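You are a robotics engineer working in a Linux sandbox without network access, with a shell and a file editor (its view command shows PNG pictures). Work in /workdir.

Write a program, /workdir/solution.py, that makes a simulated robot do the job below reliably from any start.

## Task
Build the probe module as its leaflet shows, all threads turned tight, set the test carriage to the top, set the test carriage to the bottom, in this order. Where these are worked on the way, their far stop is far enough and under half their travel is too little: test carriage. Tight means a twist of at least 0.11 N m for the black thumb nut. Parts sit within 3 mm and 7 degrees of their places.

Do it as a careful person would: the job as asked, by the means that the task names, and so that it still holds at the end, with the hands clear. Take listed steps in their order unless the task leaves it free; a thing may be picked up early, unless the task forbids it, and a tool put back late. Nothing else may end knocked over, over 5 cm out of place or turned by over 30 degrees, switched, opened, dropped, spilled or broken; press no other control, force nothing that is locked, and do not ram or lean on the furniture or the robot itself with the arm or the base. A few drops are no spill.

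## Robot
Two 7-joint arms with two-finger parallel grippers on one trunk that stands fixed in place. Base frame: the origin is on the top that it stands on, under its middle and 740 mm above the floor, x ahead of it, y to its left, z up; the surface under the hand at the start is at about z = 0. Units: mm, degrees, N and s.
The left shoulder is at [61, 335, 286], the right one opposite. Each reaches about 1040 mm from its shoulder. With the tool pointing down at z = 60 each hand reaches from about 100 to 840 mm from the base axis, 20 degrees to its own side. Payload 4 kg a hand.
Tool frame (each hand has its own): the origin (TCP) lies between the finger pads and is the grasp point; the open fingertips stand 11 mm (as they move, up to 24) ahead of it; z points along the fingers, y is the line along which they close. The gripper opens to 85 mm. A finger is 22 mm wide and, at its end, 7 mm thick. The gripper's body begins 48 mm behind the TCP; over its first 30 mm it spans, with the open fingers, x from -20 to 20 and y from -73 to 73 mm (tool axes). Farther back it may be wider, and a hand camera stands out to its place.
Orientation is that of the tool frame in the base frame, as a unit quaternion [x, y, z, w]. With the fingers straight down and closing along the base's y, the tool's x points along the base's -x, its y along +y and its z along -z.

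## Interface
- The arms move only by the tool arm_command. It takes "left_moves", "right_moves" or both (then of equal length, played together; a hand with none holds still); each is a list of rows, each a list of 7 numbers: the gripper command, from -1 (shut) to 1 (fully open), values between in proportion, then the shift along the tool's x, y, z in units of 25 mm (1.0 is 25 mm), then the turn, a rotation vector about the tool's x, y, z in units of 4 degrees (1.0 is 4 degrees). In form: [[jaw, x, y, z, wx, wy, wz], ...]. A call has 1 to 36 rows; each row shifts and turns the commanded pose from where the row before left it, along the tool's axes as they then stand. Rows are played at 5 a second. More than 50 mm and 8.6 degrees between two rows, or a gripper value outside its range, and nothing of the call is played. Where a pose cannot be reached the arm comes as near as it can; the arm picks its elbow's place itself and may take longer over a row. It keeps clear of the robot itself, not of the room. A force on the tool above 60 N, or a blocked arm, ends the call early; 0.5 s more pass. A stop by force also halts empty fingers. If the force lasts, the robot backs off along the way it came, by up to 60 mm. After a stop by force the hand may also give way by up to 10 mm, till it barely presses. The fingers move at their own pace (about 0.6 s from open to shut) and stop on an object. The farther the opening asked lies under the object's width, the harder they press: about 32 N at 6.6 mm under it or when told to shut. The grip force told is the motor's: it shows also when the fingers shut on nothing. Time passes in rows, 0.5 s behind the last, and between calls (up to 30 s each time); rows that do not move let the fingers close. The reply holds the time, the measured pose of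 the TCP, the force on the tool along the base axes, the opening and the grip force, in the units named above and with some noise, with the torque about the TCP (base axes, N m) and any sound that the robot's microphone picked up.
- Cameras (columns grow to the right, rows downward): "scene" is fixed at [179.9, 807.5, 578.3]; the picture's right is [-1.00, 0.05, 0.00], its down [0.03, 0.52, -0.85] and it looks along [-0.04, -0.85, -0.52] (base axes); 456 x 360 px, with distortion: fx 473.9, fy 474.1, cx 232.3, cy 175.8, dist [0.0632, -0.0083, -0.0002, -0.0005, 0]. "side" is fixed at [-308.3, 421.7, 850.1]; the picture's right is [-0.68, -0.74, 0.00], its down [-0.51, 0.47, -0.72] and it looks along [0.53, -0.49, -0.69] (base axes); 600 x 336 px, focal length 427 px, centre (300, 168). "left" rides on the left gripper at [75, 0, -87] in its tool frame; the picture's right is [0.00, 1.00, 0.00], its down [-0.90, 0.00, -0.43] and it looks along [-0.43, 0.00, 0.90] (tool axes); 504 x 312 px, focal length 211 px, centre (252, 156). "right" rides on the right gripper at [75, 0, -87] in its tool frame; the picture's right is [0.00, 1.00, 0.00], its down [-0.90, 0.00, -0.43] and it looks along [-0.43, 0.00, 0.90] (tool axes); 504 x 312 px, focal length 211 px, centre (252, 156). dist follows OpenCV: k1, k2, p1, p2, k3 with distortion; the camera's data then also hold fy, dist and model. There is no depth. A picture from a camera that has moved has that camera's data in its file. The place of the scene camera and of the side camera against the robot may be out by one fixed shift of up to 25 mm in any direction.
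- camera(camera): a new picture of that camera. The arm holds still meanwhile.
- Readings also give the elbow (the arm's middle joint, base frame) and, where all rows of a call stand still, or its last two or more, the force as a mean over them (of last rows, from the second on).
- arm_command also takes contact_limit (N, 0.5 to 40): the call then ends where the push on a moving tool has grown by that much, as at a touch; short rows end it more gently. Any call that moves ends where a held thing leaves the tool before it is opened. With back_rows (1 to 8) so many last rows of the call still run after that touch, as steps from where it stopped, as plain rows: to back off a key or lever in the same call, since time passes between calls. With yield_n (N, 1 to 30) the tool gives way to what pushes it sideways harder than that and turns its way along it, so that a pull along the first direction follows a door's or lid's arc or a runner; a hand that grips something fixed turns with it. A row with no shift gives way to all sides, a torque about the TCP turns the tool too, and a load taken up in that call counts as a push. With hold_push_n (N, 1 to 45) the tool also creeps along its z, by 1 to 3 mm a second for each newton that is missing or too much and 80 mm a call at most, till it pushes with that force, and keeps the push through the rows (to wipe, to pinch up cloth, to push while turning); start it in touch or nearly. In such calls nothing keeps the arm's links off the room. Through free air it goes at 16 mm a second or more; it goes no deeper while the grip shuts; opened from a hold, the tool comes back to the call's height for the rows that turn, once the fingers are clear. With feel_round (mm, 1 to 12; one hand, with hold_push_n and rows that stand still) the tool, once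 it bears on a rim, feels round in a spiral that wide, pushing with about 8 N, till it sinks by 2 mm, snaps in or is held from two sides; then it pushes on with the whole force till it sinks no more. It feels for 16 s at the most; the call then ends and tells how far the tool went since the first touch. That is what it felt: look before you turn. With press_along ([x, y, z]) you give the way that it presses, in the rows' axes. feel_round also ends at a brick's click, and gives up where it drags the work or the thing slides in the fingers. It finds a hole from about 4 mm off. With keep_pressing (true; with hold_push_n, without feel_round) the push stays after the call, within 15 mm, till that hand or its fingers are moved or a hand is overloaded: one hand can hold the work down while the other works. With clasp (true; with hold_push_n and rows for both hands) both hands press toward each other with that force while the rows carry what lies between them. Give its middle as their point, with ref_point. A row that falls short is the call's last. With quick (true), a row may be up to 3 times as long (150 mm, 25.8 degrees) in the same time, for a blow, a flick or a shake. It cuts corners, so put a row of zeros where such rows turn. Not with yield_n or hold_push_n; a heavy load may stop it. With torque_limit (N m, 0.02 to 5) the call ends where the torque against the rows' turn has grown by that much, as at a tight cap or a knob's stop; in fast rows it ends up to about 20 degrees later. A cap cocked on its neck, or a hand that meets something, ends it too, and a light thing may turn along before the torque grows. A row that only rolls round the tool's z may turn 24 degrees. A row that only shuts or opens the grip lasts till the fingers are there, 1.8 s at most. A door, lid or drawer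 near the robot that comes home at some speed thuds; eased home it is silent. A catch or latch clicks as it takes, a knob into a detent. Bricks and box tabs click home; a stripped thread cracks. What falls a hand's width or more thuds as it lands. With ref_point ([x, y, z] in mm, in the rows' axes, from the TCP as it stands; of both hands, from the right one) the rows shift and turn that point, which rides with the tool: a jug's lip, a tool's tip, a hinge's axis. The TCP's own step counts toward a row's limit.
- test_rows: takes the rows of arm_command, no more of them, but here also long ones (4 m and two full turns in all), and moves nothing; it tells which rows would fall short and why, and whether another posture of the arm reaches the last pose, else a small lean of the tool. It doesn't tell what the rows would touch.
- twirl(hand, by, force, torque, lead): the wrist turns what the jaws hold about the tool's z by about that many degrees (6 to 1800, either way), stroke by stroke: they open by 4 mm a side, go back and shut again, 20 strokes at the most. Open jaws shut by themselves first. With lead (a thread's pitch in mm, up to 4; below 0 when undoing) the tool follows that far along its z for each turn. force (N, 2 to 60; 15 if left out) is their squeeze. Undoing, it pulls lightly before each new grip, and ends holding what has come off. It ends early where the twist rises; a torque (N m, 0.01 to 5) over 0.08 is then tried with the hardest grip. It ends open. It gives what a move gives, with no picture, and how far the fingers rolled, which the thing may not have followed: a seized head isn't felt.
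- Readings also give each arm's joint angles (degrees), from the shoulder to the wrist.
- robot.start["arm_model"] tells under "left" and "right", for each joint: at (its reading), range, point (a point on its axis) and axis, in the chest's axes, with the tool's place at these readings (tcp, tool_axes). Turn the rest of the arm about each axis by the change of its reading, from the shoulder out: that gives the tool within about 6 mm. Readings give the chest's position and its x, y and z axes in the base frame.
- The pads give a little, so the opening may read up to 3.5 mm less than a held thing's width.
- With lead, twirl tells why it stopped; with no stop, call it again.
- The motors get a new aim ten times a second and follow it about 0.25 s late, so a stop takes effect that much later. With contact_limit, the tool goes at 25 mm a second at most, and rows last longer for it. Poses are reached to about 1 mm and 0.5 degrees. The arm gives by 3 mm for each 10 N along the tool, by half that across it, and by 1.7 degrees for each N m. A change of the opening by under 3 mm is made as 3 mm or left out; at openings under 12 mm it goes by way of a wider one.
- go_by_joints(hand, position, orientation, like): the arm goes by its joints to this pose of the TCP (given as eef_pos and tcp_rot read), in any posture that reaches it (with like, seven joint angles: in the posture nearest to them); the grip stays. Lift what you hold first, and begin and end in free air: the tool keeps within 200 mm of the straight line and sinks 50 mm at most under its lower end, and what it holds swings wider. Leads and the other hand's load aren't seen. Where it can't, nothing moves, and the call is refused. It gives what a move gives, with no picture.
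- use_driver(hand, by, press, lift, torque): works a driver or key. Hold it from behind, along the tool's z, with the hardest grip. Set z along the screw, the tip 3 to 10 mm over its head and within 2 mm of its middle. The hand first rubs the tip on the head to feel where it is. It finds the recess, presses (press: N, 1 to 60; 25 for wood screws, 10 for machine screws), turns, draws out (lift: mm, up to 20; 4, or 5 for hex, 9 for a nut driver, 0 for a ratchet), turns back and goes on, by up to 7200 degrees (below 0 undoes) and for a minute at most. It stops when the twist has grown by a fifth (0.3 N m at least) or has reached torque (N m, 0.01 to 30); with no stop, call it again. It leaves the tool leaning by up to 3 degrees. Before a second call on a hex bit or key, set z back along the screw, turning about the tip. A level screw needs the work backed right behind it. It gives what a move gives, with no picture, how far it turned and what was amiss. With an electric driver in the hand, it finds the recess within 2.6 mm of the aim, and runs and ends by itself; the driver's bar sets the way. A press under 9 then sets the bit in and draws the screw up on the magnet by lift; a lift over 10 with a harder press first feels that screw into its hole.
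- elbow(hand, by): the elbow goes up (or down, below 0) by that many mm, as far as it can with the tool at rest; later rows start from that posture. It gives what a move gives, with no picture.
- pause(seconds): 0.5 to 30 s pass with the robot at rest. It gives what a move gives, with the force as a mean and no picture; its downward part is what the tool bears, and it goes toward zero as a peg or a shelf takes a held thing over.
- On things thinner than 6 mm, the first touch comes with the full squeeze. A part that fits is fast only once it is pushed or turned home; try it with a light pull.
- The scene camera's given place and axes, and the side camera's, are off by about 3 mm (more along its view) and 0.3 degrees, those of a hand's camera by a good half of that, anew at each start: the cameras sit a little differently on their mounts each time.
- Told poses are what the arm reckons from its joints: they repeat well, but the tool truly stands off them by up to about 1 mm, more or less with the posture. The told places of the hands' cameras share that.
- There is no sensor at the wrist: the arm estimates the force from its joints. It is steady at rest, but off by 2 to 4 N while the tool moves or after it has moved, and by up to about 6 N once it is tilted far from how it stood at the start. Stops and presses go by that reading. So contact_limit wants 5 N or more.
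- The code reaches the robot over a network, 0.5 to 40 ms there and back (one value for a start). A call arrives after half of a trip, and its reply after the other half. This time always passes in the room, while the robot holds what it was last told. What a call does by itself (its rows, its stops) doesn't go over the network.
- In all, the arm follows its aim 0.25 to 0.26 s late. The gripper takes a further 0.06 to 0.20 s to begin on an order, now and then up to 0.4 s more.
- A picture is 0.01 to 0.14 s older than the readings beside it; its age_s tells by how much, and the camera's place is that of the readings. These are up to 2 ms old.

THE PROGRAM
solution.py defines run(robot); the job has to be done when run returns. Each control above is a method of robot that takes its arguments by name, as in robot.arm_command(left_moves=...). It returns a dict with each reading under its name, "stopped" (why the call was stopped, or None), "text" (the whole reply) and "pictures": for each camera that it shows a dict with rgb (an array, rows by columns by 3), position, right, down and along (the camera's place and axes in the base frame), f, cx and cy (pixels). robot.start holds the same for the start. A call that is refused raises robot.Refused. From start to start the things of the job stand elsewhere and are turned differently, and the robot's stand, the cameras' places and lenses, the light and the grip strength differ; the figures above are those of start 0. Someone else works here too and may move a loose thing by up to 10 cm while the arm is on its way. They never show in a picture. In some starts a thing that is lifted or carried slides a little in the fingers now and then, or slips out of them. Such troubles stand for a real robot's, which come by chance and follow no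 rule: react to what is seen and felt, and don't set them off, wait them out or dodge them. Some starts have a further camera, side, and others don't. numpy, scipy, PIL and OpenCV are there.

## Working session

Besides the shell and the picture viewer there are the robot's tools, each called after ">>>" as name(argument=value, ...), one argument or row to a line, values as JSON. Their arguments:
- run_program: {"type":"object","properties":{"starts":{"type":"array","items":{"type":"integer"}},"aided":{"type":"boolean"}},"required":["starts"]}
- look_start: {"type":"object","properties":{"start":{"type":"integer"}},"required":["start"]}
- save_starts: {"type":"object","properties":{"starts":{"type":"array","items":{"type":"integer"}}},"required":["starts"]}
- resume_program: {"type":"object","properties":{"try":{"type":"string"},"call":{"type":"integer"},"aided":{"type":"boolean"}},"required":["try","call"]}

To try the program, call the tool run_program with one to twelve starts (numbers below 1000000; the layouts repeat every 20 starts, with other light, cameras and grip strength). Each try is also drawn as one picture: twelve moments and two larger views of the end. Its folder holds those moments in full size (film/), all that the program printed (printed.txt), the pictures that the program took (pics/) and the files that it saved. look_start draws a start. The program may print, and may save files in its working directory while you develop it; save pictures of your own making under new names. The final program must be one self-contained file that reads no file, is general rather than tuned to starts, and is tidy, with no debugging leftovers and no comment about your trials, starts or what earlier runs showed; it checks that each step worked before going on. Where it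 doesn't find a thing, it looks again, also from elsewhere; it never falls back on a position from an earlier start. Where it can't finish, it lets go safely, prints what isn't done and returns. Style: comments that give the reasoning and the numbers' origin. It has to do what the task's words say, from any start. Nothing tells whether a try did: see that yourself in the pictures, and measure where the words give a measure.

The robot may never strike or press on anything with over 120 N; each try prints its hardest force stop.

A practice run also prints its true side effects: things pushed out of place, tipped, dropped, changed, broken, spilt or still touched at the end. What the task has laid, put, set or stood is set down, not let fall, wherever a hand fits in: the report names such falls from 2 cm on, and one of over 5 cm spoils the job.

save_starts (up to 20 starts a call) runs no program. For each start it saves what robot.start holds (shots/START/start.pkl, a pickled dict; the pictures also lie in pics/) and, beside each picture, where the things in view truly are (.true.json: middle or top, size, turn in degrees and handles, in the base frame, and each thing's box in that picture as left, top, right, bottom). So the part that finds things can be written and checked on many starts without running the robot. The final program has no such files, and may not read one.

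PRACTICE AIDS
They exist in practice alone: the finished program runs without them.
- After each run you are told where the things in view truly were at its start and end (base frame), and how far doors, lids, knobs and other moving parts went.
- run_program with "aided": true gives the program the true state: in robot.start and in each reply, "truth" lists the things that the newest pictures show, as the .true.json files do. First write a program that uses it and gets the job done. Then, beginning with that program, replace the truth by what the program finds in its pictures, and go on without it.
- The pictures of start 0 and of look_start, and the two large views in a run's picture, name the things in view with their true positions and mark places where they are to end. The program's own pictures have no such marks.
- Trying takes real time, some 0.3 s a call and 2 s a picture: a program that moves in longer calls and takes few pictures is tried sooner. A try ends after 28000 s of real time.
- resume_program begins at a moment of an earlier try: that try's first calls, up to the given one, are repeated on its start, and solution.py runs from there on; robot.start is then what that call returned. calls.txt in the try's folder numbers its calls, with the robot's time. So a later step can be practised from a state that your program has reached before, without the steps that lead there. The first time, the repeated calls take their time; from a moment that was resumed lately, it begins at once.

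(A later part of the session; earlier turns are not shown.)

```bash
cd /workdir && cat tmp/lg.sh; cat tmp/lib.py | head -80; W=200 tmp/lg.sh 25 12 | sed -n 1,400p | cut -c1-200 | grep -v "seen\|in hand" | head -150
```

```text
#!/bin/bash
# lg.sh run start [from] [to] : compact log
grep -v "     seen" /workdir/runs/$(printf %03d $1)_start$2/log.txt | sed -e 's/stopped in row \([0-9]*\) ([a-z]* hand): the force on the tool changed.*/TOUCH \1/' -e 's/; the commanded pose.*//' -e 's/, None)/)/g' -e 's/array(\(\[[^]]*\]\))/\1/g' -e 's/\.0\([],]\)/\1/g' -e 's/  */ /g' -e 's/\[ /[/g' -e 's/^\[\([0-9]*\)\.[0-9] [0-9]* /\1/' | cut -c1-${W:-200}
import sys,json,glob,pickle,time,os
for _m in ('head','geom','chain','models','see','find'):
    if os.path.exists(f'/workdir/dev/{_m}.py'): exec(compile(open(f'/workdir/dev/{_m}.py').read(),_m+'.py','exec'))
def note(*a): pass
np.set_printoptions(precision=2,suppress=True,linewidth=170)
_a=np.radians(25.5)
NOM=Pose([75,0,-87.3],np.array([[0,1,0],[-np.cos(_a),0,-np.sin(_a)],[-np.sin(_a),0,np.cos(_a)]]).T)
def pic(f):
    c=json.load(open(f[:-4]+'.json')); c['rgb']=cv2.imread(f)[...,::-1]; return c
def told(c): return Pose(c['position'],Rotation.from_matrix(np.array([c['right'],c['down'],c['along']]).T).as_matrix())
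_mounts={}
def view(f,opening=85):
    d=os.path.dirname(f); arm='left' if 'left' in f else 'right'
    if (d,arm) not in _mounts: _mounts[d,arm]=camera_mount([pic(f'{d}/000_{arm}.png' if os.path.exists(f'{d}/000_{arm}.png') else '/workdir/shots/%s/pics/000_%s.png'%(d.split('start')[-1].split('/')[0],arm))],NOM)
    c=pic(f); tool=told(c)@NOM.inverse; v=View(c,tool@_mounts[d,arm],[Thing(gripper(opening),tool)]); v.name=f; return v
def overlay(v,things,s=2,crop=None,size=None,occl=True):
    E=[v.outline(t,[o for o in things if o is not t] if occl else []) for t in things]
    if crop is None: M=np.array([[s,0,s/2-.5],[0,s,s/2-.5]],float); sz=(504*s,312*s)
    else:
        c=v.project(crop.middle); h=np.abs(v.project(crop.pose@crop.shape.skin)-c).max()+8; s=size/2/h; M=np.array([[s,0,size/2-s*c[0]],[0,s,size/2-s*c[1]]]); sz=(size,size)
    im=cv2.warpAffine((255*(v.rgb[...,::-1]/255.)**.75).astype(np.uint8),M,sz,flags=cv2.INTER_CUBIC)
    for e in E:
        if not len(e.points): continue
        a=v.agreement(e,np.zeros((1,3)))[0]
        for p,w in zip(e.pixels,a): cv2.circle(im,tuple((M[:,:2]@p+M[:,2]).round().astype(int).tolist()),1,(0,220,0) if w>.4 else (0,0,255),-1)
    return im
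def sheet(ims,cols,out='/workdir/tmp/a.png'):
    ims=list(ims)
    while len(ims)%cols: ims.append(0*ims[0])
    cv2.imwrite(out,np.vstack([np.hstack(ims[i:i+cols]) for i in range(0,len(ims),cols)]))
from t15 import truth
NAMES={'brass guide bush':BUSH,'red probe plunger':PLUNGER,'blue coil spring':SPRING,'green sensor board':BOARD,'small square motor':MOTOR,'spacer tube':TUBE,'white module cover':COVER,'yellow encoder wheel':WHEEL,'black thumb nut':NUT}
def world(n):
    T=truth(n); get=lambda k:[t for t in T if t['name']==k]
    c=get('test carriage')[0]['centre']; S=Pose([round((c[0]-69.7)/5)*5,c[1]+2,0]); l=get('probe module leaflet')[0]
    W=dict(S=S,leaflet=Pose([*l['centre'][:2],0],turn(UP,l['yaw']+90.))@Pose([-96.5,0,0]),parts=[])
    for k,K in NAMES.items():
        for t in get(k):
            p=Part(K,Pose([*t['centre'][:2],max(0,t['foot_top_z'][0]) if t.get('tilt',0)<5 and 'foot_top_z' in t else 0],turn(UP,t['yaw']+(90. if K in(COVER,BOARD) else 0.)))); p.t=t; W['parts'].append(p)
    W['holder']=[p for p in W['parts'] if p.kind is BOARD][0].pose
    W['fixed']=[Thing(CARRIAGE,S),Thing(COLUMN,S),Thing(MAST,Pose()),Thing(LEAFLET,W['leaflet']),Thing(HOLDER.shape,W['holder'])]+[Thing(ARM_FOOT,Pose([61,y,286])) for y in(335,-335)]
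    return W
def survey(n):
    d=glob.glob(f'/workdir/runs/01[89]_start{n}/pics')[0]
    return [view(f) for f in sorted(glob.glob(d+'/*t.png'))]
def shots(run):
    """call number -> picture file"""
    d=glob.glob(f'/workdir/runs/{run:03d}_*')[0] if isinstance(run,int) else f'/workdir/runs/{run}'
    calls=[int(l.split()[0]) for l in open(d+'/calls.txt') if l.split()[-1]=='camera']
    P=[f for f in sorted(glob.glob(d+'/pics/*t.png'),key=lambda f:int(os.path.basename(f).split('_')[0])) if not os.path.basename(f).startswith('000')]
    return dict(zip(calls[-len(P):],P))
0#0] STEP 13
85#34] big [(0.53, [345, 55, -0], -0.2), (0.1, [536, -83, -0], 107.0), (0.08, [537, 197, -0], -110.2)]
85#34] big [(0.68, [527, -156, 0], -4.4), (0.52, [516, -266, 0], -5.0), (0.39, [508, -363, 0], -5.2)]
85#34] big [(0.6, [509, 571, 0], -0.5), (0.31, [554, 567, -0], -14.3), (0.6, [517, -252, 0], -5.0)]
85#34] big [(0.11, [659, 520, 0], -45.2), (0.6, [517, -252, 0], -5.0), (0.87, [526, -156, 0], -5.0)]
85#34] STEP 12
85#34] PLAN guide bush [259.2 -46.6 10. ] 0 0 0.77 right yaw 30 lean 0 open 36 cost 5.0 tipped None [55. 17. 0. 118. -0. 45. 155.] [([259, -47, 10], 0, -135.0)]
120#38] PLAN guide bush [258.4 -47.7 10. ] 0 0 0.87 right yaw 30 lean 0 open 36 cost 4.2 tipped None [55. 17. 0. 118. -0. 45. 155.] [([259, -47, 10], 0, -135.0)]
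123#40] near 0.82 [0.08 0.1 0.79 0.09 0.22] [0.77] [257.9 -47.6 10. ] 0.0 -0.0 [([259, -47, 10], 0, -135.0)]
129#43] shut 0.0 24.8 [-0.4 -0.3 -0.4] [0.3 1.2 -0.9]
132#45] INSPECT [283. -93. 10.] right 0 0 1.0
135#48] PLAN guide bush [282. 12.9 10. ] 0 0 0.82 right yaw 60 lean 15 open 36 cost 8.2 tipped 0 [20. 20. -45. 127. 33. 27. 151.] [([283, 15, 10], 0, -121.0)]
145#52] PLAN guide bush [281.3 13.5 10. ] 0 0 0.78 right yaw 60 lean 15 open 36 cost 7.4 tipped 0 [20. 20. -45. 127. 33. 27. 151.] [([283, 15, 10], 0, -121.0)]
152#54] near 0.7 [0.02 0.05 0.66 0.12 0.18] [0.65] [281.5 12.9 10. ] 0.0 -0.0 [([283, 15, 10], 0, -121.0)]
157#57] shut 22.0 34.1 [-0.4 0.1 0.1] [1.3 0.9 0.2]
157#58] grip [-0.5 0.1 0. ]
160#61] ASIDE [182. -60. 30.] -60 15 [76. 23. 0. 121. 14. 48. 34.]
168#64] ASIDE [182. -60. 30.] -60 15 [76. 23. 0. 121. 14. 48. 34.]
170#66] > arm_command TOUCH 10
173#66] down [-0.1 -0.3 0.6] [1.3 0.4 0.6]
174#68] ease [0. 0.1 0. ] [1.3 0.4 0.6] [1.3 0.2 0.7]
178#70] PLAN guide bush [184.5 -64.1 10. ] 0 -120 0.52 right yaw -75 lean 0 open 36 cost 7.2 tipped None [65. 11. 0. 127. -0. 42. 40.] [([185, -64, 100], 1, 119.0)]
181#73] PLAN guide bush [185.5 -65.2 10. ] 0 0 0.85 right yaw -75 lean 0 open 36 cost 6.8 tipped None [65. 11. 0. 127. -0. 42. 41.] [([185, -64, 10], 0, 119.0)]
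185#75] near 0.82 [0.07 0.11 0.77 0.1 0.2 ] [0.79] [185. -65.1 10. ] 0.0 -0.0 [([185, -64, 10], 0, 119.0)]
190#78] shut 21.2 33.9 [0.1 -0.1 -0.2] [0.6 0.1 -0.4]
190#79] grip [0.8 0. -0. ]
193#82] PLACE guide bush yaw 0 cost 7.7 [50. 32. 0. 86. -0. 62. 130.]
201#87] stand [0. -0.9 -1.2] [344.9 54.5 -1.2] 0.14 0.72
208#89] insert [-0.3 0.1 1.1] [-1.2 -2.7 6.1]
210#90] press [-0.3 0.2 0.8] [-2.7 -5. 14. ]
211#92] ease [0.1 -0.1 0. ] [-2.7 -5. 14. ] [-0.2 -1.2 -0.2]
218#97] CHECK guide bush [0. 0. -1.] 0.78 0.78 else [0.7 0. 5. ] 0.27 [0.5 -0.4 0.2] right -30 [320.5 54.4 53.8] [([321, 55, 55], 0, -166.0)]
218#97] STEP 11
218#97] PLAN plunger [202.5 35.4 28. ] 0 0 0.83 right yaw 15 lean 0 open 32 cost 3.3 tipped None [69. 20. 0. 108. -0. 52. 127.] [([202, 37, 28], 0, 136.0)]
222#100] PLAN plunger [202.3 36.2 28. ] 0 0 0.72 right yaw 15 lean 0 open 32 cost 2.2 tipped None [69. 20. 0. 108. -0. 52. 126.] [([202, 37, 28], 0, 136.0)]
225#102] near 0.62 [0.1 0.08 0.27 0.15] [0.53] [202. 35.9 28. ] 0.0 -0.0 [([202, 37, 28], 0, 136.0)]
230#105] shut 17.6 33.9 [-0. -0.3 -0.1] [0.5 0.1 -0.9]
230#106] grip [1.5 0.1 0. ]
234#109] PLACE plunger yaw 0 cost 5.2 [50. 31. 0. 84. -0. 65. 130.]
239#115] stand [0.1 -0.2 0.2] [345. 54.3 -1. ] 0.22 0.7
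240#117] > arm_command TOUCH 32
247#117] insert [-0.4 -0.1 1.3] [-0.4 2.3 0.3]
248#118] press [-0.6 0.3 1.4] [-2.7 0.2 6.3]
250#120] ease [0. 0. 0.] [-2.7 0.2 6.3] [-0.3 2.1 -0.2]
257#125] CHECK plunger [0.7 0. -1. ] 0.56 0.56 else [0. 0. 3.] 0.2 [0.5 -0.1 0.1] right -30 [320.7 54.2 57.7] [([322, 55, 59], 0, 122.0)]
257#125] STEP 10
257#125] PLAN spring [459.9 -107.1 17. ] 0 0 0.6 right yaw -30 lean 0 open 26 cost 1.5 tipped None [29. 29. 0. 98. -0. 53. 121.] [([460, -106, 17], 0, 50.0)]
263#129] PLAN spring [459.8 -107.2 17. ] 0 0 0.82 right yaw -30 lean 0 open 26 cost 0.7 tipped None [29. 29. 0. 98. -0. 53. 121.] [([460, -106, 17], 0, 50.0)]
266#131] near 0.81 [0.08 0.16 0.1 ] [0.79] [460.4 -107. 17. ] 0.0 0.0 [([460, -106, 17], 0, 50.0)]
271#134] shut 12.0 33.5 [-0.1 0.3 -0.2] [0. -1. -0.8]
271#135] grip [1.9 -0. 0. ]
274#138] PLACE spring yaw 0 cost 1.2 [50. 32. 0. 87. -0. 61. 130.]
280#144] stand [0.1 0. -0.2] [345. 54.4 -1.2] 0.32 0.7
281#146] > arm_command TOUCH 24
286#146] insert [0.1 -0.1 1.6] [0.3 0.1 0.5]
288#147] press [0.3 0.1 1.5] [-0.8 -1.3 6.1]
290#149] ease [0. 0. 0.1] [-0.8 -1.3 6.1] [0.6 0.7 0.1]
297#154] CHECK spring [0.7 0. 0.5] 0.64 0.62 else [-0.7 0. 3. ] 0.17 [1. -0.3 0.6] right -30 [320.6 54.2 90.8] [([321, 55, 92], 0, 79.0)]
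297#154] STEP 9
297#154] PLAN sensor board [329.7 226.9 20. ] 0 -29 0.47 right yaw -29 lean 0 open 50 cost 3.3 tipped None [64. 49. -0. 58. 0. 73. 87.] [([332, 229, 20], 0, -114.0)]
300#157] PLAN sensor board [332.3 227.5 20. ] 0 -20 0.45 right yaw -20 lean 0 open 50 cost 2.7 tipped None [64. 49. -0. 57. 0. 74. 96.] [([332, 229, 20], 0, -114.0)]
303#159] near 0.5 [0.03 -0.03 0.02] [0.62] [331.5 228. 20. ] 0.0 -23.2 [([332, 229, 20], 0, -114.0)]
308#162] shut 36.0 33.7 [-0. 0.1 0.2] [-0.8 -0.5 0.1]
308#163] grip [-0.5 0. -0. ]
312#166] PLACE sensor board yaw 0 cost 1.0 [50. 32. 0. 86. -0. 62. 130.]
317#171] stand [-0.2 -0. 0.5] [344.8 54.4 -0.8] 0.29 0.67
324#173] insert [0.3 0.4 1. ] [-0.8 -0.1 3.9]
325#174] press [0.4 0.6 0.9] [-2.8 -3.2 15.7]
327#176] ease [0. 0. 0.1] [-2.8 -3.2 15.7] [0.1 0.6 -0.4]
334#181] CHECK sensor board [0.7 0. -0.5] 0.61 0.48 else [-0.7 0. 3. ] 0.42 [-1.1 0.7 0.3] right 30 [341.6 54.4 74.2] [([342, 55, 75], 0, -91.0)]
334#181] STEP 8
334#181] PLAN motor [275.6 -266.6 21. ] 0 64 0.5 left yaw -26 lean 0 open 41 cost 6.9 tipped None [70. 52. -0. 53. 0. 75. 136.] [([276, -265, 21], 0, -118.0)]
347#187] PLAN motor [275.8 -265. 21. ] 0 64 0.67 left yaw -26 lean 0 open 41 cost 0.8 tipped None [70. 52. -0. 53. 0. 75. 136.] [([276, -265, 21], 0, -118.0)]
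349#189] near 0.6 [0.09 0.16 0.09] [0.58] [276.1 -265.4 21. ] 0.0 61.4 [([276, -265, 21], 0, -118.0)]
354#192] shut 27.9 33.9 [-0.1 0. -0.5] [-0.9 1.1 -0.7]
354#193] grip [-0.4 0. 0. ]
358#196] PLACE motor yaw 0 cost 1.7 [47. 18. 0. 111. -0. 52. 133.]
363#201] stand [-0.4 0.7 0.6] [344.4 55.1 -0.2] 0.07 0.65
371#203] insert [0.8 -0.1 0.1] [3.3 3.2 3.4]
372#204] press [0.8 -0.1 0.1] [2.4 3.1 10.3]
374#206] ease [0.1 0. 0. ] [2.4 3.1 10.3] [1.7 2. -0.1]
382#212] CHECK motor [0. 0. 0.] 0.66 0.59 else [0.7 0. 7. ] 0.34 [0.3 0.4 -0.1] left 30 [365.4 55.1 75.8] [([366, 55, 76], 0, -89.0)]
382#212] STEP 7
382#212] PLAN encoder wheel [287.3 -93.6 5.7] 0 0 0.81 left yaw 30 lean 0 open 35 cost 1.2 tipped None [62. 32. 0. 93. -0. 54. 88.] [([286, -93, 6], 0, 10.0)]
385#215] PLAN encoder wheel [286. -93.1 5.7] 0 0 0.87 left yaw 30 lean 0 open 35 cost 1.1 tipped None [62. 32. 0. 94. -0. 54. 88.] [([286, -93, 6], 0, 10.0)]
387#217] near 0.86 [0.1 0.23] [0.85] [286.1 -93.2 5.7] 0.0 -0.0 [([286, -93, 6], 0, 10.0)]
392#220] shut 20.8 34.0 [0.1 -0.1 0.1] [0.5 1.4 0. ]
392#221] grip [-0.2 -0.1 0. ]
396#224] PLACE encoder wheel yaw 0 cost 1.9 [47. 19. 0. 112. -0. 50. 133.]
401#229] stand [0.2 -0.1 0.2] [344.6 55. 0. ] -0.04 0.65
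402#231] > arm_command TOUCH 22
407#231] insert [0.3 0.1 1.3] [-1.8 0.3 0.3]
407#232] > arm_command heard: snap
409#232] press [0.4 -0.1 -0. ] [-4. 2.7 13.2]
411#234] ease [-0.1 0. 0. ] [-4. 2.7 13.2] [-1.9 0. 0.3]
421#242] touch [-0.2 -0.4 -0.7] [-0.3 3.7 3.9]
423#243] pressed [-0. -0.7 -0.8] [-5.5 8.7 29.4]
425#245] ease [0. 0.2 0.1] [-5.5 8.7 29.4] [0.5 3.1 -0.8]
431#250] CHECK encoder wheel [0. 0. 0.5] 0.79 0.79 else [-0.7 0. 6.5] 0.17 [0.1 0.4 -0.1] left 30 [365.7 55. 93.8] [([366, 55, 94], 0, -20.0)]
431#250] STEP 6
431#250] PLAN spacer tube [223.4 -364.6 29. ] 0 0 0.53 left yaw -60 lean 15 open 29 cost 5.6 tipped None [80. 47. -0. 62. 6. 58. 158.] [([224, -365, 29], 0, -152.0)]
436#253] PLAN spacer tube [224. -364.9 29. ] 0 0 0.55 left yaw -60 lean 15 open 29 cost 4.5 tipped None [80. 47. -0. 62. 6. 58. 158.] [([224, -365, 29], 0, -152.0)]
439#255] near 0.6 [0.1] [0.73] [223.6 -365.1 29. ] 0.0 -0.0 [([224, -365, 29], 0, -152.0)]
444#258] shut 14.8 33.3 [-0.2 -0. 0.3] [-1.1 2.7 -0.3]
444#259] grip [-0.9 0.1 0. ]
448#262] PLACE spacer tube yaw 0 cost 1.5 [58. 10. 0. 118. 18. 45. 110.]
453#267] stand [-0.6 -0. 0.6] [344. 55. 0.6] 0.0 0.59
462#269] insert [0.9 -0. -0.5] [0. 4.2 4.8]
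463#270] press [0.9 -0.1 -0.5] [-0.5 4.6 6.9]
465#272] ease [0. 0.1 0. ] [-0.5 4.6 6.9] [-1.2 2.7 0.3]
472#278] CHECK spacer tube [-0.7 0. -0.5] 0.45 0.4 else [0.7 0. 23.5] 0.18 [0.8 -0.1 0. ] left 30 [393. 55. 84.6] [([394, 55, 84], 0, -92.0)]
472#278] STEP 5
472#278] PLAN spacer tube [381.8 -239.8 29. ] 0 0 0.35 left yaw 45 lean 0 open 29 cost 1.3 tipped None [60. 55. -0. 43. 0. 82. 75.] [([382, -240, 29], 0, 126.0)]
476#281] PLAN spacer tube [381.4 -239.9 29. ] 0 0 0.45 left yaw 45 lean 0 open 29 cost 0.8 tipped None [60. 55. -0. 43. 0. 82. 75.] [([382, -240, 29], 0, 126.0)]
479#283] near 0.49 [0.11] [0.54] [381.4 -239.9 29. ] 0.0 0.0 [([382, -240, 29], 0, 126.0)]
484#286] shut 14.8 33.5 [-0.3 -0.3 -0.2] [-0.6 2.3 0. ]
484#287] grip [-0.8 0.1 -0. ]
487#290] PLACE spacer tube yaw 0 cost 1.6 [41. 21. 0. 100. -0. 59. 139.]
494#296] stand [0.6 0.3 -0.7] [344.7 55.3 -0.1] 0.0 0.66
502#298] insert [0.4 -0. 0.1] [-1.4 1.3 4.2]
504#299] press [0.4 -0.1 -0. ] [-1.8 1.6 6.5]
505#301] ease [0. 0.1 0. ] [-1.8 1.6 6.5] [-0.8 0.7 -0.9]
512#306] CHECK spacer tube [-0.7 0. 0. ] 0.73 0.73 else [0.7 0. 3. ] 0.21 [0.3 -0. 0.3] left 30 [295.7 55.3 83.9] [([296, 55, 84], 0, 81.0)]
512#306] STEP 4
512#306] PLAN cover [171.3 162. 30.3] 0 104 0.73 right yaw -76 lean 0 open 70 cost 7.9 tipped None [77. 33. 0. 86. -0. 61. 27.] [([172, 163, 30], 0, -166.0)]
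526#312] PLAN cover [172.6 162.4 30.3] 0 104 0.88 right yaw -76 lean 0 open 70 cost 1.3 tipped None [77. 33. 0. 86. -0. 61. 27.] [([172, 163, 30], 0, -166.0)]
528#314] near 0.83 [0.] [0.91] [172.5 162.5 30.3] 0.0 104.5 [([172, 163, 30], 0, -166.0)]
533#317] shut 56.0 33.6 [-0.2 0. -0.3] [0.8 -0.4 -0.3]
533#318] grip [0.8 0.1 0. ]
537#321] PLACE cover yaw 0 cost 2.6 [50. 31. 0. 84. -0. 65. 130.]
545#327] stand [0.2 -1.3 -1. ] [344.8 54. -1.1] -0.03 0.86
546#329] > arm_command TOUCH 28
553#329] insert [0.2 0.3 1.7] [0.4 -0.2 0.2]
554#330] press [0.3 0.5 1.7] [-1.1 -2.3 7.5]
556#332] ease [0. 0. 0.1] [-1.1 -2.3 7.5] [0.2 -0.3 -0.1]
565#338] CHECK cover [0. 0. 0.] 0.86 0.84 else [-0.7 0. 3. ] 0.12 [1.7 -0.6 -0. ] right -30 [344.8 54. 84.2] [([346, 55, 86], 0, -90.0)]
565#338] STEP 3
565#338] PLAN thumb nut [289.4 -186.9 7. ] 0 0 0.56 right yaw -15 lean 0 open 33 cost 6.0 tipped None [32. 10. 0. 131. -0. 39. 133.] [([290, -187, 7], 0, 98.0)]
571#342] PLAN thumb nut [288.8 -187.8 7. ] 0 0 0.87 right yaw -15 lean 0 open 33 cost 4.2 tipped None [32. 10. 0. 131. -0. 39. 134.] [([290, -187, 7], 0, 98.0)]
573#344] near 0.78 [] [0.7] [288.6 -187.5 7. ] 0.0 0.0 [([290, -187, 7], 0, 98.0)]
578#347] shut 19.6 33.7 [-0.1 0.2 -0.2] [0.3 -0.5 -0.1]
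578#348] grip [1.5 -0. -0. ]
582#351] PLACE thumb nut yaw 0 cost 0.9 [56. 28. 0. 95. -0. 56. 124.]
587#356] stand [-0.1 0.9 0.6] [344.8 54.9 -0.5] 0.02 0.51
588#358] > arm_command TOUCH 10
590#358] insert [-0.2 0.3 9.6] [1. -0.2 1. ]
593#359] nudge [-0.7 -0.1 0.3] [-2.1 -3.5 6.8]
594#360] press [-0.7 -0.1 0.3] [-1.8 -3.1 5.1]
596#362] ease [0. 0. 0.] [-1.8 -3.1 5.1] [0.1 -0.4 0.5]
598#364] TIGHTEN right 15 120 15.5 [56. 29. 0. 96. -0. 56. 139.]
```

```bash
cd /workdir && W=180 tmp/lg.sh 25 12 | grep -v "seen\|in hand" | sed -n '150,300p'
```

```text
598#364] TIGHTEN right 15 120 15.5 [56. 29. 0. 96. -0. 56. 139.]
598#364] back off [[394., 55., 173.], [369., 55., 173.]]
603#370] stand [-0.1 0.1 0.2] [344.7 55. -0.3] -0.0 0.56
608#372] stroke 120 [-0.4 -0.8 0.8] -106 19.6 [-2. -4. -1.1] [-0.35 0.02 0.12] [-0.35 0.02 0.12]
611#374] > arm_command stopped in row 3 (right hand): the torque grew by the amount asked
613#374] stroke 240 [0.2 -0.4 -0.4] -6 19.6 [1.3 0.5 0.4] [-0.35 -0.04 0.15] [-0.35 -0.04 0.15]
617#376] stroke 360 [-0.6 -1.6 0.4] -106 19.6 [-0.2 -5.9 0.2] [-0.32 -0.01 0.28] [-0.32 -0.01 0.28]
623#378] stroke 480 [-0.6 -1.1 0.5] -106 19.2 [0.7 -6.2 -0.4] [-0.14 0.15 0.1 ] [-0.14 0.15 0.1 ]
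631#380] stroke 600 [-0.6 -1.2 0.3] -105 19.2 [-0.7 -5.9 -0.6] [-0.1 0.07 -0.05] [-0.1 0.07 -0.05]
638#382] stroke 720 [-0.6 -1.2 -0.4] -106 19.2 [-0.1 -7.3 -0.1] [0.15 0.11 0.05] [0.15 0.11 0.05]
646#384] stroke 840 [-0.6 -0.8 -0.8] -105 19.2 [-0.6 -4.5 0.8] [-0.11 0.19 -0.04] [-0.11 0.19 -0.04]
654#386] stroke 960 [-0.8 -1.3 -1.6] -106 19.2 [-0.4 -5.9 -1. ] [-0.28 0.02 0.06] [-0.28 0.02 0.06]
660#388] stroke 1080 [-0.6 -1.3 -1.1] -106 19.2 [0. -7.2 0.3] [-0.14 0.21 0.08] [-0.14 0.21 0.08]
666#390] stroke 1200 [-0.7 -1.6 -1.3] -105 19.2 [-0.7 -7.2 0.3] [-0.28 0.11 0.03] [-0.28 0.11 0.03]
672#392] stroke 1320 [-0.6 -1. -2. ] -106 19.2 [0.2 -6.3 -0.4] [-0.37 0.25 0.01] [-0.37 0.25 0.01]
679#394] stroke 1440 [-0.7 -1.2 -1.7] -105 19.2 [-0.1 -6.8 -0.9] [-0.08 -0.03 -0.02] [-0.08 -0.03 -0.02]
686#396] stroke 1560 [-0.4 -0.6 -2.3] -105 19.2 [-0.2 -3.8 -0.8] [-0.39 0.09 -0.04] [-0.39 0.09 -0.04]
692#398] stroke 1680 [-0.5 -0.6 -2.3] -105 19.2 [-1.9 -4.7 0.8] [-0.08 -0.18 -0.06] [-0.08 -0.18 -0.06]
698#400] stroke 1800 [-0.7 -1. -2.6] -106 19.2 [0. -6. 0.7] [-0.15 0.21 0.03] [-0.15 0.21 0.03]
704#402] stroke 1920 [-0.4 -1.1 -2.6] -106 19.2 [-2.1 -5. -0.1] [-0.32 -0.25 0.02] [-0.32 -0.25 0.02]
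713#405] stroke 2040 [-0.7 -1.2 -3.4] -106 19.2 [-1.6 -5.9 0.2] [-0.23 0.06 0.02] [-0.21 -0.09 0.12]
720#408] stroke 2160 [-0.8 -1.4 -3.3] -106 19.2 [-1.6 -5.9 0.4] [-0.21 -0.1 -0.11] [-0.08 -0.21 0.1 ]
727#411] stroke 2280 [-0.5 -0.8 -3.9] -106 19.2 [-0.3 -5.5 0.2] [-0.3 0.08 0.28] [-0.31 -0.02 0.07]
734#414] stroke 2400 [0. 0.2 -5.7] -105 19.6 [-1.5 -1.4 2.9] [0.02 -0.06 0.08] [-0.03 -0.03 -0.11]
736#416] > arm_command stopped in row 3 (right hand): the torque grew by the amount asked
739#417] stroke 2520 [-0.3 -0.5 -7.1] -11 19.6 [0.7 -0.4 -0.2] [-0.11 0.04 -0.04] [0. 0.14 0.05]
741#419] > arm_command stopped in row 3 (right hand): the torque grew by the amount asked
744#420] stroke 2640 [-0.3 -0.5 -7.1] -12 19.6 [0.4 1.3 -0.5] [-0.35 0.16 0.08] [-0.25 0.07 0.11]
746#422] back off [[394., 55., 168.], [369., 55., 168.]]
753#427] CHECK thumb nut [-0.7 0. -0.5] 0.72 0.72 else [-0.7 0. 3. ] 0.32 [1. -1.8 0.2] right -30 [393.7 55. 122.4] [([394, 55, 125], 0, 68.0)]
753#427] STEP 2
753#427] PLAN thumb nut [333.2 37.5 7. ] 0 0 0.55 right yaw -90 lean 60 open 33 cost 30.4 tipped 0 [-5. 51. 0. 139. -91. 60. -168.] [([335, 39, 7], 0, -60.0)]
753#427] INSPECT [333. 38. 7.] right 120 40 6.1
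771#432] PLAN thumb nut [334.4 33.9 7. ] 0 0 0.57 right yaw -90 lean 65 open 33 cost 24.0 tipped 0 [5. 59. 17. 137. -89. 79. -164.] [([335, 39, 7], 0, -60.0)]
787#436] PLAN thumb nut [332.9 37.9 7. ] 0 0 0.65 right yaw -90 lean 65 open 33 cost 22.3 tipped 0 [6. 59. 17. 138. -90. 79. -163.] [([335, 39, 7], 0, -60.0)]
795#438] near 0.65 [] [0.64] [333.2 38.1 7. ] 0.0 0.0 [([335, 39, 7], 0, -60.0)]
800#441] shut 20.0 33.5 [-0.1 -0.1 0.3] [0.2 1.7 1.2]
800#442] grip [3.2 -0. 0. ]
803#445] ASIDE [272. -77. 21.] -60 65 [37. 63. 52. 126. -70. 108. -167.]
803#445] back off [[333., -84., 76.], [333., -84., 101.]]
808#449] ASIDE [272. -77. 21.] -60 65 [37. 63. 52. 126. -70. 108. -167.]
810#451] > arm_command TOUCH 7
812#451] down [-0.2 0.1 2.8] [1. 0.6 2.1]
814#453] ease [-0.1 0.1 0. ] [1. 0.6 2.1] [0.3 1.2 2.1]
817#455] PLAN thumb nut [264.5 -64.4 7. ] 0 30 0.52 right yaw 75 lean 0 open 33 cost 3.4 tipped None [52. 17. 0. 121. -0. 43. -157.] [([267, -65, 94], 0, -30.0)]
823#458] PLAN thumb nut [266.1 -65.6 7. ] 0 0 0.78 right yaw 75 lean 0 open 33 cost 1.6 tipped None [52. 17. 0. 120. -0. 43. -157.] [([267, -64, 7], 0, -30.0)]
825#460] near 0.78 [] [0.78] [265.7 -66. 7. ] 0.0 -0.0 [([267, -64, 7], 0, -30.0)]
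831#463] shut 19.2 34.4 [0. -0.1 -0.5] [2.5 0.1 -0.3]
831#464] grip [-0.3 0. 0. ]
834#467] PLACE thumb nut yaw 135 cost 3.0 [50. 33. 0. 87. -0. 60. -95.]
840#472] stand [-0.5 0.6 -0.2] [344.2 55.7 -0.5] -0.24 0.55
841#474] > arm_command TOUCH 9
844#474] insert [-0.1 0.3 11.2] [-0.8 0.3 0.4]
846#475] nudge [0.1 0.7 11.1] [-1.8 -1.3 7.6]
846#476] > arm_command the right tool went since the first touch: [0.6, -2.8, -11] | stopped in row 3 (right hand): it sank and bears again, or is held from two sides
850#476] feel [0.9 -2. 0. ] [1.5 0.5 1. ]
851#478] ease [0. 0. 0.] [1.5 0.5 1. ] [1.1 0.4 0.5]
853#479] press [0.9 -2. 0. ] [0.2 -0.6 4.5]
854#481] ease [0. 0. 0.] [0.2 -0.6 4.5] [0.6 0.4 0.5]
857#483] TIGHTEN right -90 180 14.6 [50. 33. 0. 88. -0. 59. 40.]
868#489] stand [1.2 -1.6 0.4] [345.3 54. -0.1] 0.14 0.5
873#491] stroke 180 [-1. 1. 1.1] 90 20.0 [-3.4 -0.6 0.5] [-0.04 -0.19 0.09] [-0.04 -0.19 0.09]
880#493] stroke 360 [-0.7 1.1 1.7] 90 20.0 [-1.8 0.9 0.9] [-0.05 0.36 -0.15] [-0.05 0.36 -0.15]
887#495] stroke 540 [-1. 1.3 0.9] 90 20.0 [-3.1 -0.1 -0.8] [-0.11 0.19 -0.13] [-0.11 0.19 -0.13]
895#497] stroke 720 [-1.2 0.9 0.3] 90 20.0 [-4.5 1.2 0.2] [-0.01 0.4 0.03] [-0.01 0.4 0.03]
902#499] stroke 900 [-1.1 0.7 0.1] 90 19.6 [-4. -1.3 1.1] [-0.31 0.05 -0.04] [-0.31 0.05 -0.04]
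909#501] stroke 1080 [-1.2 0.6 -0.9] 90 19.6 [-2.7 -0.3 1.8] [-0.07 0.11 0.16] [-0.07 0.11 0.16]
917#503] stroke 1260 [-1.1 1.1 -0.4] 90 19.6 [-5.4 -2.1 0.5] [0.09 0.02 0.07] [0.09 0.02 0.07]
924#505] stroke 1440 [-1.1 1.3 -1.2] 90 19.6 [-3.7 0.7 1.5] [-0.27 0.23 0.03] [-0.27 0.23 0.03]
931#507] stroke 1620 [-1.1 0.9 -2.3] 90 19.6 [-2.1 0.3 0.3] [-0.32 -0.02 0.04] [-0.32 -0.02 0.04]
938#509] stroke 1800 [-1.1 1. -2.2] 90 19.6 [-2.2 2. 1.6] [-0.41 0.02 -0.13] [-0.41 0.02 -0.13]
948#511] stroke 1980 [-0.9 1.1 -3.8] 90 19.2 [-1.2 2.9 0.1] [-0.15 0.24 0.05] [-0.15 0.24 0.05]
956#514] stroke 2160 [0.3 0.4 -4.2] 90 19.2 [-2.5 -2. -0.9] [0.16 0.11 0.06] [-0.22 -0.04 -0.06]
964#517] stroke 2340 [0.3 0.2 -5.5] 90 19.2 [-1.7 -0.9 2.2] [-0.22 -0.04 0.21] [-0.04 -0.04 0.07]
973#520] stroke 2520 [0.4 -0.4 -6. ] 90 19.2 [-1.7 -1. 1.2] [-0.26 -0.3 0.3 ] [-0.14 0.15 0. ]
976#522] > arm_command stopped in row 3 (right hand): the torque grew by the amount asked
979#523] stroke 2700 [-0.4 -0.3 -7.1] -94 19.6 [-0.3 -0.5 0.5] [-0.18 -0.19 0.1 ] [-0.17 -0.05 0.12]
986#529] CHECK thumb nut [-0.7 0. -1.5] 0.72 0.72 else [-0.7 0. 3. ] 0.31 [0.9 -0.6 -0.1] right -120 [296.3 53.9 122.6] [([296, 55, 123], 0, -14.0)]
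986#529] STEP 1
986#529] CARRIAGE (150, 0) right 90 30 [84. -65.7 64.4] 24 4.6 [16. 25. 0. 114. -47. 41. -70.]
995#535] stand [-2.2 -0.5 -0.3] [343.1 53.5 -0.4] 0.44 0.63
999#538] shut 16.0 [-0.1 0.3 -0.1] [0.2 2.6 -1.6]
999#539] > arm_command TOUCH 36
1008#540] moved 149.7 True [0.3 -0.7 -7.1] 16.0
1008#541] truth [([415, 53, 213], None, None, 150.0)]
1016#543] > arm_command TOUCH 5
1019#544] moved 0.2 True [0.6 1.4 0.2] 16.0
1019#545] truth [([415, 53, 64], None, None, 0.7)]
1024#551] stand [-0.8 0.2 -0. ] [342.3 53.7 0.1] 0.56 0.65
1024#551] truth [([415, 53, 64], None, None, 0.7)]
1024#551] back off [[427., -68., 159.]]
1037#553] END 0
```

```bash
cd /workdir && W=180 tmp/lg.sh 25 0 | grep -v "seen\|in hand" | sed -n '/STEP 3/,$p'
```

```text
495#306] STEP 3
495#306] PLAN thumb nut [299.7 -55.8 7. ] 0 0 0.86 left yaw 30 lean 0 open 33 cost 0.6 tipped None [58. 30. 0. 99. -0. 52. 92.] [([300, -56, 7], 0, -7.0)]
498#309] PLAN thumb nut [298.9 -56.9 7. ] 0 0 0.87 left yaw 30 lean 0 open 33 cost 0.5 tipped None [58. 30. 0. 99. -0. 52. 92.] [([300, -56, 7], 0, -7.0)]
500#311] near 0.83 [] [0.79] [298.9 -56.8 7. ] 0.0 -0.0 [([300, -56, 7], 0, -7.0)]
505#314] shut 19.5 32.0 [0. 0.2 -0.3] [0.5 -2.1 -0.2]
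505#315] grip [-0.5 0. -0. ]
508#318] PLACE thumb nut yaw 0 cost 0.9 [53. 15. 0. 117. -0. 48. 127.]
513#323] stand [-0.2 -0.1 0.6] [294.5 54.6 -0.2] 0.0 0.58
518#325] insert [-0.1 0.4 0. ] [-2.6 0.7 4.1]
519#326] press [-0.1 0.4 0. ] [-2.8 0.8 4.8]
521#328] ease [0. 0. 0.1] [-2.8 0.8 4.8] [-1.9 -0.3 0. ]
523#330] TIGHTEN left 105 180 17.3 [1. 51. -91. 116. 54. 74. -37.]
537#337] stand [1.6 0.1 0.1] [296.1 54.6 -0.2] -0.07 0.59
543#339] stroke 180 [-0.9 0.2 -0.3] -75 19.5 [-4.1 -0.2 -0.8] [0.18 -0.01 -0.08] [0.18 -0.01 -0.08]
550#341] stroke 360 [-1. 1.3 -0. ] -75 19.5 [-4.4 1.2 1.4] [0.38 0.24 -0.16] [0.38 0.24 -0.16]
559#343] stroke 540 [-0.9 1. 0.8] -75 19.2 [-5.1 1.3 -0.8] [0.3 0.12 -0.07] [0.3 0.12 -0.07]
567#345] stroke 720 [-1.1 0.9 -0.3] -75 19.2 [-4.6 2.2 -1.4] [0.1 -0.08 -0.15] [0.1 -0.08 -0.15]
574#347] stroke 900 [-1.2 1. -1.2] -75 19.2 [-2.5 0.6 -1.1] [0.39 0.05 -0.05] [0.39 0.05 -0.05]
581#349] stroke 1080 [-1.2 1.1 -1.9] -75 19.2 [-4.6 2.6 -2.1] [0.09 -0.18 -0.13] [0.09 -0.18 -0.13]
588#351] stroke 1260 [-1.3 1.4 -2.4] -75 19.2 [-1.5 0.4 -1.1] [0.31 0.24 -0.1 ] [0.31 0.24 -0.1 ]
596#353] stroke 1440 [-1.2 1.4 -2.7] -75 19.2 [-1.9 1.6 0.1] [0.05 0.34 -0.13] [0.05 0.34 -0.13]
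603#355] stroke 1620 [-1.2 1.1 -2.8] -75 19.2 [-4.3 0.8 -0.2] [0.41 0.05 -0.2 ] [0.41 0.05 -0.2 ]
610#357] stroke 1800 [-1.1 1. -3.5] -75 19.2 [-5.7 1. -0.6] [0.3 -0.18 -0.11] [0.3 -0.18 -0.11]
619#359] stroke 1980 [-1. 1.1 -4.1] -75 19.2 [-3.8 3.9 0.6] [0.02 -0.22 -0.19] [0.02 -0.22 -0.19]
628#362] stroke 2160 [-1.1 0.8 -3.9] -75 19.2 [-7.5 3.3 -0.3] [0.07 -0.1 -0.28] [-0.01 -0.05 -0.18]
631#364] > arm_command stopped in row 5 (left hand): the torque grew by the amount asked
634#365] stroke 2340 [-1.7 0.3 -6.2] 54 19.2 [-0.1 -0.4 0.8] [0.25 -0.05 -0.19] [0.14 -0.12 -0.07]
636#367] > arm_command stopped in row 3 (left hand): the torque grew by the amount asked
638#368] stroke 2520 [-1.5 -0.3 -5.8] 80 19.2 [-2.4 -0.4 -0.8] [0.01 -0.18 -0.3 ] [0.23 -0.12 -0.11]
640#370] > arm_command stopped in row 3 (left hand): the torque grew by the amount asked
643#371] stroke 2700 [-1.4 0. -8.1] 78 19.5 [-2.1 -0.2 0.1] [0.2 -0.17 -0.23] [0.07 -0.21 -0.11]
645#373] back off [[343., 54., 168.], [318., 54., 168.], [318., 54., 193.]]
652#378] CHECK thumb nut [0. 0. 0.] 0.85 0.85 else [-0.7 0. 3. ] 0.36 [-1.3 0.1 0.3] left 60 [345.1 54.6 122.5] [([344, 55, 123], 0, -83.0)]
652#378] STEP 2
652#378] PLAN thumb nut [354.5 86.5 7. ] 0 0 0.7 left yaw -90 lean 30 open 33 cost 22.5 tipped None [4. 21. 0. 132. -53. 39. -48.] [([355, 86, 7], 0, 80.0)]
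663#383] PLAN thumb nut [355. 86.9 7. ] 0 0 0.67 left yaw -90 lean 30 open 33 cost 19.5 tipped None [3. 21. 0. 132. -53. 39. -48.] [([355, 86, 7], 0, 80.0)]
667#385] near 0.71 [] [0.74] [355.2 86.4 7. ] 0.0 -0.0 [([355, 86, 7], 0, 80.0)]
672#388] shut 19.5 31.9 [-0.3 -0.1 -0.3] [-2.6 -1.1 -1.6]
672#389] grip [-0.7 -0. 0. ]
676#392] PLACE thumb nut yaw 15 cost 3.4 [71. 19. 0. 121. 43. 46. 62.]
686#398] stand [-1. -0. 0.6] [295.1 54.6 0.5] -0.15 0.71
691#400] insert [-0.5 0.1 -0.2] [-4.9 0.1 5.3]
693#401] press [-0.4 0.1 -0.2] [-4.5 0.8 4.8]
694#403] ease [0. 0.1 0. ] [-4.5 0.8 4.8] [-2.1 -0.4 -0.6]
697#405] TIGHTEN left 135 180 13.2 [19. 24. -35. 109. 17. 52. -18.]
704#411] stand [0.6 0.3 -0.4] [295.7 54.9 0.1] -0.06 0.63
709#413] stroke 180 [-1. 0.4 0.5] -45 19.5 [-4.3 -0.1 0.4] [0.72 0.06 -0.15] [0.72 0.06 -0.15]
717#415] stroke 360 [-1.5 1. 0.6] -45 19.2 [-5.6 1.2 1.3] [0.2 -0.3 -0.15] [0.2 -0.3 -0.15]
724#417] stroke 540 [-1.2 0.5 0.6] -45 19.2 [-6.3 3.3 0.3] [0.45 -0.29 -0.11] [0.45 -0.29 -0.11]
732#419] stroke 720 [-1.1 0.6 0. ] -45 19.2 [-6.2 2.3 1.1] [0.32 -0.1 -0.11] [0.32 -0.1 -0.11]
739#421] stroke 900 [-1.4 0.7 -1.5] -45 19.2 [-3.6 0.2 -0.1] [0.32 -0.02 -0.15] [0.32 -0.02 -0.15]
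746#423] stroke 1080 [-1.7 0.9 -1.6] -45 19.2 [-1.2 5.1 2.2] [-0.18 0.51 -0.18] [-0.18 0.51 -0.18]
753#425] stroke 1260 [-1. 0.6 -1.2] -45 19.2 [-4.9 1.2 2.2] [0.6 0.15 -0.14] [0.6 0.15 -0.14]
761#427] stroke 1440 [-1.3 0.9 -2.1] -45 19.2 [-5.4 5.6 -1.8] [-0.25 -0.26 -0.16] [-0.25 -0.26 -0.16]
768#429] stroke 1620 [-1.2 0.6 -2. ] -45 19.2 [-5.6 3.8 1.3] [0.1 -0.11 -0.17] [0.1 -0.11 -0.17]
775#431] stroke 1800 [-1.5 0.9 -3.9] -45 19.2 [-4.3 1. 1.6] [0.27 0.15 -0.19] [0.27 0.15 -0.19]
783#433] stroke 1980 [-1.3 1. -4.2] -45 19.2 [-3.1 2.3 -1. ] [0.18 0.25 -0.1 ] [0.18 0.25 -0.1 ]
791#436] stroke 2160 [-1. 0.9 -4.1] -45 19.2 [-3.7 0.9 0.6] [0.39 -0.12 -0.01] [0.31 -0.1 -0.02]
794#438] > arm_command stopped in row 4 (left hand): the torque grew by the amount asked
797#439] stroke 2340 [-1.2 -1. -6.6] 102 19.2 [-0.1 1.1 1.1] [0.12 -0.04 -0.27] [-0.03 0.06 0.01]
798#441] > arm_command stopped in row 3 (left hand): the torque grew by the amount asked
801#442] stroke 2520 [-0.4 -1.1 -6.7] 130 19.5 [-1.1 0.5 -2. ] [0.1 -0.05 -0.36] [0.16 -0.31 -0.18]
802#444] > arm_command stopped in row 3 (left hand): the torque grew by the amount asked
805#445] stroke 2700 [-0.1 -1.9 -5.3] 124 19.2 [-2.4 1.4 0.2] [0.02 -0.12 -0.34] [-0.13 -0.13 -0.04]
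811#450] CHECK thumb nut [0. 0. 0.] 0.87 0.87 else [0.7 0. 3. ] 0.27 [0.1 0.5 -0. ] left 150 [246.6 54.9 122.8] [([246, 55, 123], 0, 140.0)]
811#450] STEP 1
811#450] CARRIAGE (150, 0) left 90 10 [84. -67.7 66.2] 32 4.2 [52. 36. 0. 82. 6. 70. 35.]
818#455] stand [-0.2 -0.3 0.2] [295.5 54.6 0.3] 0.2 0.71
822#458] shut 15.9 [-1.1 0.2 0.2] [-1.9 -1.1 3.3]
829#460] > arm_command TOUCH 5
833#461] moved 150.4 True [-3. 1.8 -8.9] 15.9
833#462] truth [([365, 53, 213], None, None, 150.0)]
840#464] > arm_command TOUCH 5
843#465] moved 1.6 True [-2.7 2.2 -2. ] 15.9
843#466] truth [([365, 53, 64], None, None, 1.1)]
849#472] stand [0.1 0.2 -0.6] [295.5 54.8 1. ] 0.33 0.68
849#472] truth [([365, 53, 64], None, None, 1.3)]
849#472] back off [[379., -31., 175.], [364., -46., 190.]]
858#475] END 0
```

```bash
cd /workdir && ls runs/025_start12 runs/025_start12/film | head -60; cat runs/025_start12/printed.txt | head -40; W=260 tmp/lg.sh 24 0 | sed -n '/STEP 3/,$p' | grep -v "in hand" | head -60; grep -n "twirl" tmp/job_024.py
```

```text
runs/025_start12:
calls.txt
check.pkl
film
film.png
hand.pkl
log.txt
pics
printed.txt
solution.py
state_0.pkl
state_125.pkl
state_154.pkl
state_181.pkl
state_212.pkl
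state_250.pkl
state_278.pkl
state_306.pkl
state_338.pkl
state_34.pkl
state_427.pkl
state_529.pkl
state_97.pkl

runs/025_start12/film:
00_0s.png
01_59s.png
02_130s.png
03_171s.png
04_212s.png
05_266s.png
06_350s.png
07_436s.png
08_541s.png
09_670s.png
10_874s.png
11_1037s.png
539#306] STEP 3
539#306] PLAN thumb nut [299.6 -55.8 7. ] 0 0 0.85 left yaw 30 lean 0 open 33 cost 5.7 tipped None [58. 30. 0. 99. -0. 52. 92.] [([300, -56, 7], 0, -7.0)]
556#309] PLAN thumb nut [299.1 -56.8 7. ] 0 0 0.86 left yaw 30 lean 0 open 33 cost 5.5 tipped None [58. 30. 0. 99. -0. 52. 92.] [([300, -56, 7], 0, -7.0)]
572#311] near 0.81 [] [0.76] [299.1 -56.8 7. ] 0.0 -0.0 [([300, -56, 7], 0, -7.0)]
577#314] shut 19.5 31.5 [0.1 -0. -0.1] [-0.7 -0.5 0. ]
577#315] grip [-0.2 0. -0. ]
581#318] PLACE thumb nut yaw 97 cost 11.0 [20. 20. -42. 116. 18. 50. 10.]
591#324] stand [1.2 -0.1 1.3] [295.8 54.6 0.3] -0.09 0.63
593#326] > arm_command TOUCH 10
595#326] insert [-0.4 -0.3 8.7] [0.9 0.4 0.4]
598#327] nudge [-0.9 0.1 -0.5] [-2.7 0.7 6.5]
599#328] press [-0.9 0.1 -0.5] [-2.9 0.3 4.8]
601#330] ease [0. 0. 0.] [-2.9 0.3 4.8] [-0.5 -0.6 1.5]
602#332] > twirl fingers rolled: 120.0 | strokes: 2
610#332] twirl [-0.2 0.4 -0.3] -23 29.7 [-0.1 0.3 0. ]
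613#335] > twirl fingers rolled: 120.0 | strokes: 2
621#335] twirl [-0.3 0.4 -0.2] -23 29.7 [0.4 1. -1.3]
624#338] > twirl fingers rolled: 120.0 | strokes: 2
632#338] twirl [-0.3 -0.3 -0.3] -23 29.7 [0.4 -1. 0. ]
635#341] > twirl fingers rolled: 120.0 | strokes: 2
643#341] twirl [0. 0. -0.4] -23 29.7 [-1.3 0.8 0.5]
646#344] > twirl fingers rolled: 120.0 | strokes: 2
654#344] twirl [-1. 0.4 -0.4] -23 29.7 [-0.2 -2.1 -0.4]
657#347] > twirl fingers rolled: 120.0 | strokes: 2
665#347] twirl [-0.3 0.8 0.9] -23 29.7 [0. -0.8 -1.4]
668#350] > twirl fingers rolled: 120.0 | strokes: 2
676#350] twirl [-0.7 0.4 1.1] -23 29.7 [-1.3 -0.3 -0.8]
679#353] > twirl fingers rolled: 120.0 | strokes: 2
687#353] twirl [0.1 0.9 2. ] -23 29.7 [-2.1 -1. -0.7]
690#356] > twirl fingers rolled: 120.0 | strokes: 2
698#356] twirl [0. 0.3 2.9] -23 29.7 [-0.6 -0.8 -1. ]
701#359] > twirl fingers rolled: 120.0 | strokes: 2
709#359] twirl [0.2 0.1 2.7] -23 29.7 [-0.2 -0.6 -2. ]
713#362] > twirl fingers rolled: 120.0 | strokes: 2
721#362] twirl [-0.4 1.4 2.5] -22 29.7 [-1. 0.8 -0.3]
725#365] > twirl fingers rolled: 120.0 | strokes: 2
733#365] twirl [-0.5 0.4 2.1] -23 29.7 [-0.6 -2.1 -0.1]
736#368] > twirl fingers rolled: 120.0 | strokes: 2
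744#368] twirl [-0.3 0.3 2.4] -22 29.7 [-0.5 0.7 -2.4]
747#371] > twirl fingers rolled: 120.0 | strokes: 2
755#371] twirl [-0.2 0.1 2.5] -23 29.7 [1.9 0. -1.1]
758#374] > twirl fingers rolled: 120.0 | strokes: 2
766#374] twirl [-0.2 0.9 2.8] -23 29.7 [-1.8 0.4 -1.3]
770#377] > twirl fingers rolled: 120.0 | strokes: 2
778#377] twirl [-0.6 1.1 2.7] -23 29.7 [-0.9 -0.7 0.1]
781#380] > twirl fingers rolled: 120.0 | strokes: 2
789#380] twirl [-0.5 1.2 2.2] -22 29.7 [-2.2 -1.4 -1.8]
792#383] > twirl fingers rolled: 0.0 | strokes: 0 | stopped: the grip shut on nothing
794#383] twirl [-0.5 -0.2 7.4] 97 0.0 [0.3 -1.5 -2.1]
796#386] > twirl fingers rolled: 0.0 | strokes: 0 | stopped: the jaws are shut, and hold nothing
798#386] twirl [0.5 0. 7.4] 97 0.0 [-1.3 0.3 -2.7]
800#389] > twirl fingers rolled: 0.0 | strokes: 0 | stopped: the jaws are shut, and hold nothing
803#389] twirl [0. -0.1 7.6] 98 0.0 [-1.3 0.4 -2.7]
805#392] > twirl fingers rolled: 0.0 | strokes: 0 | stopped: the jaws are shut, and hold nothing
807#392] twirl [0. -0.1 7.6] 97 0.0 [-1.6 -0.1 -0.4]
809#395] > twirl fingers rolled: 0.0 | strokes: 0 | stopped: the jaws are shut, and hold nothing
812#395] twirl [0. -0.1 7.6] 98 0.0 [-1.2 0.2 -0.2]
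814#398] > twirl fingers rolled: 0.0 | strokes: 0 | stopped: the jaws are shut, and hold nothing
816#398] twirl [0. -0.1 7.6] 97 0.0 [-1.1 -1.1 -0.9]
818#401] > twirl fingers rolled: 0.0 | strokes: 0 | stopped: the jaws are shut, and hold nothing
484:            stopped = arm.call("twirl", hand=arm.name, by=stroke_, lead=lead, torque=0.2)
485:            note('  twirl',(arm.pose.p-start.p).round(1),round(arm.pose.yaw),arm.opening,arm.force)  #dbg
```

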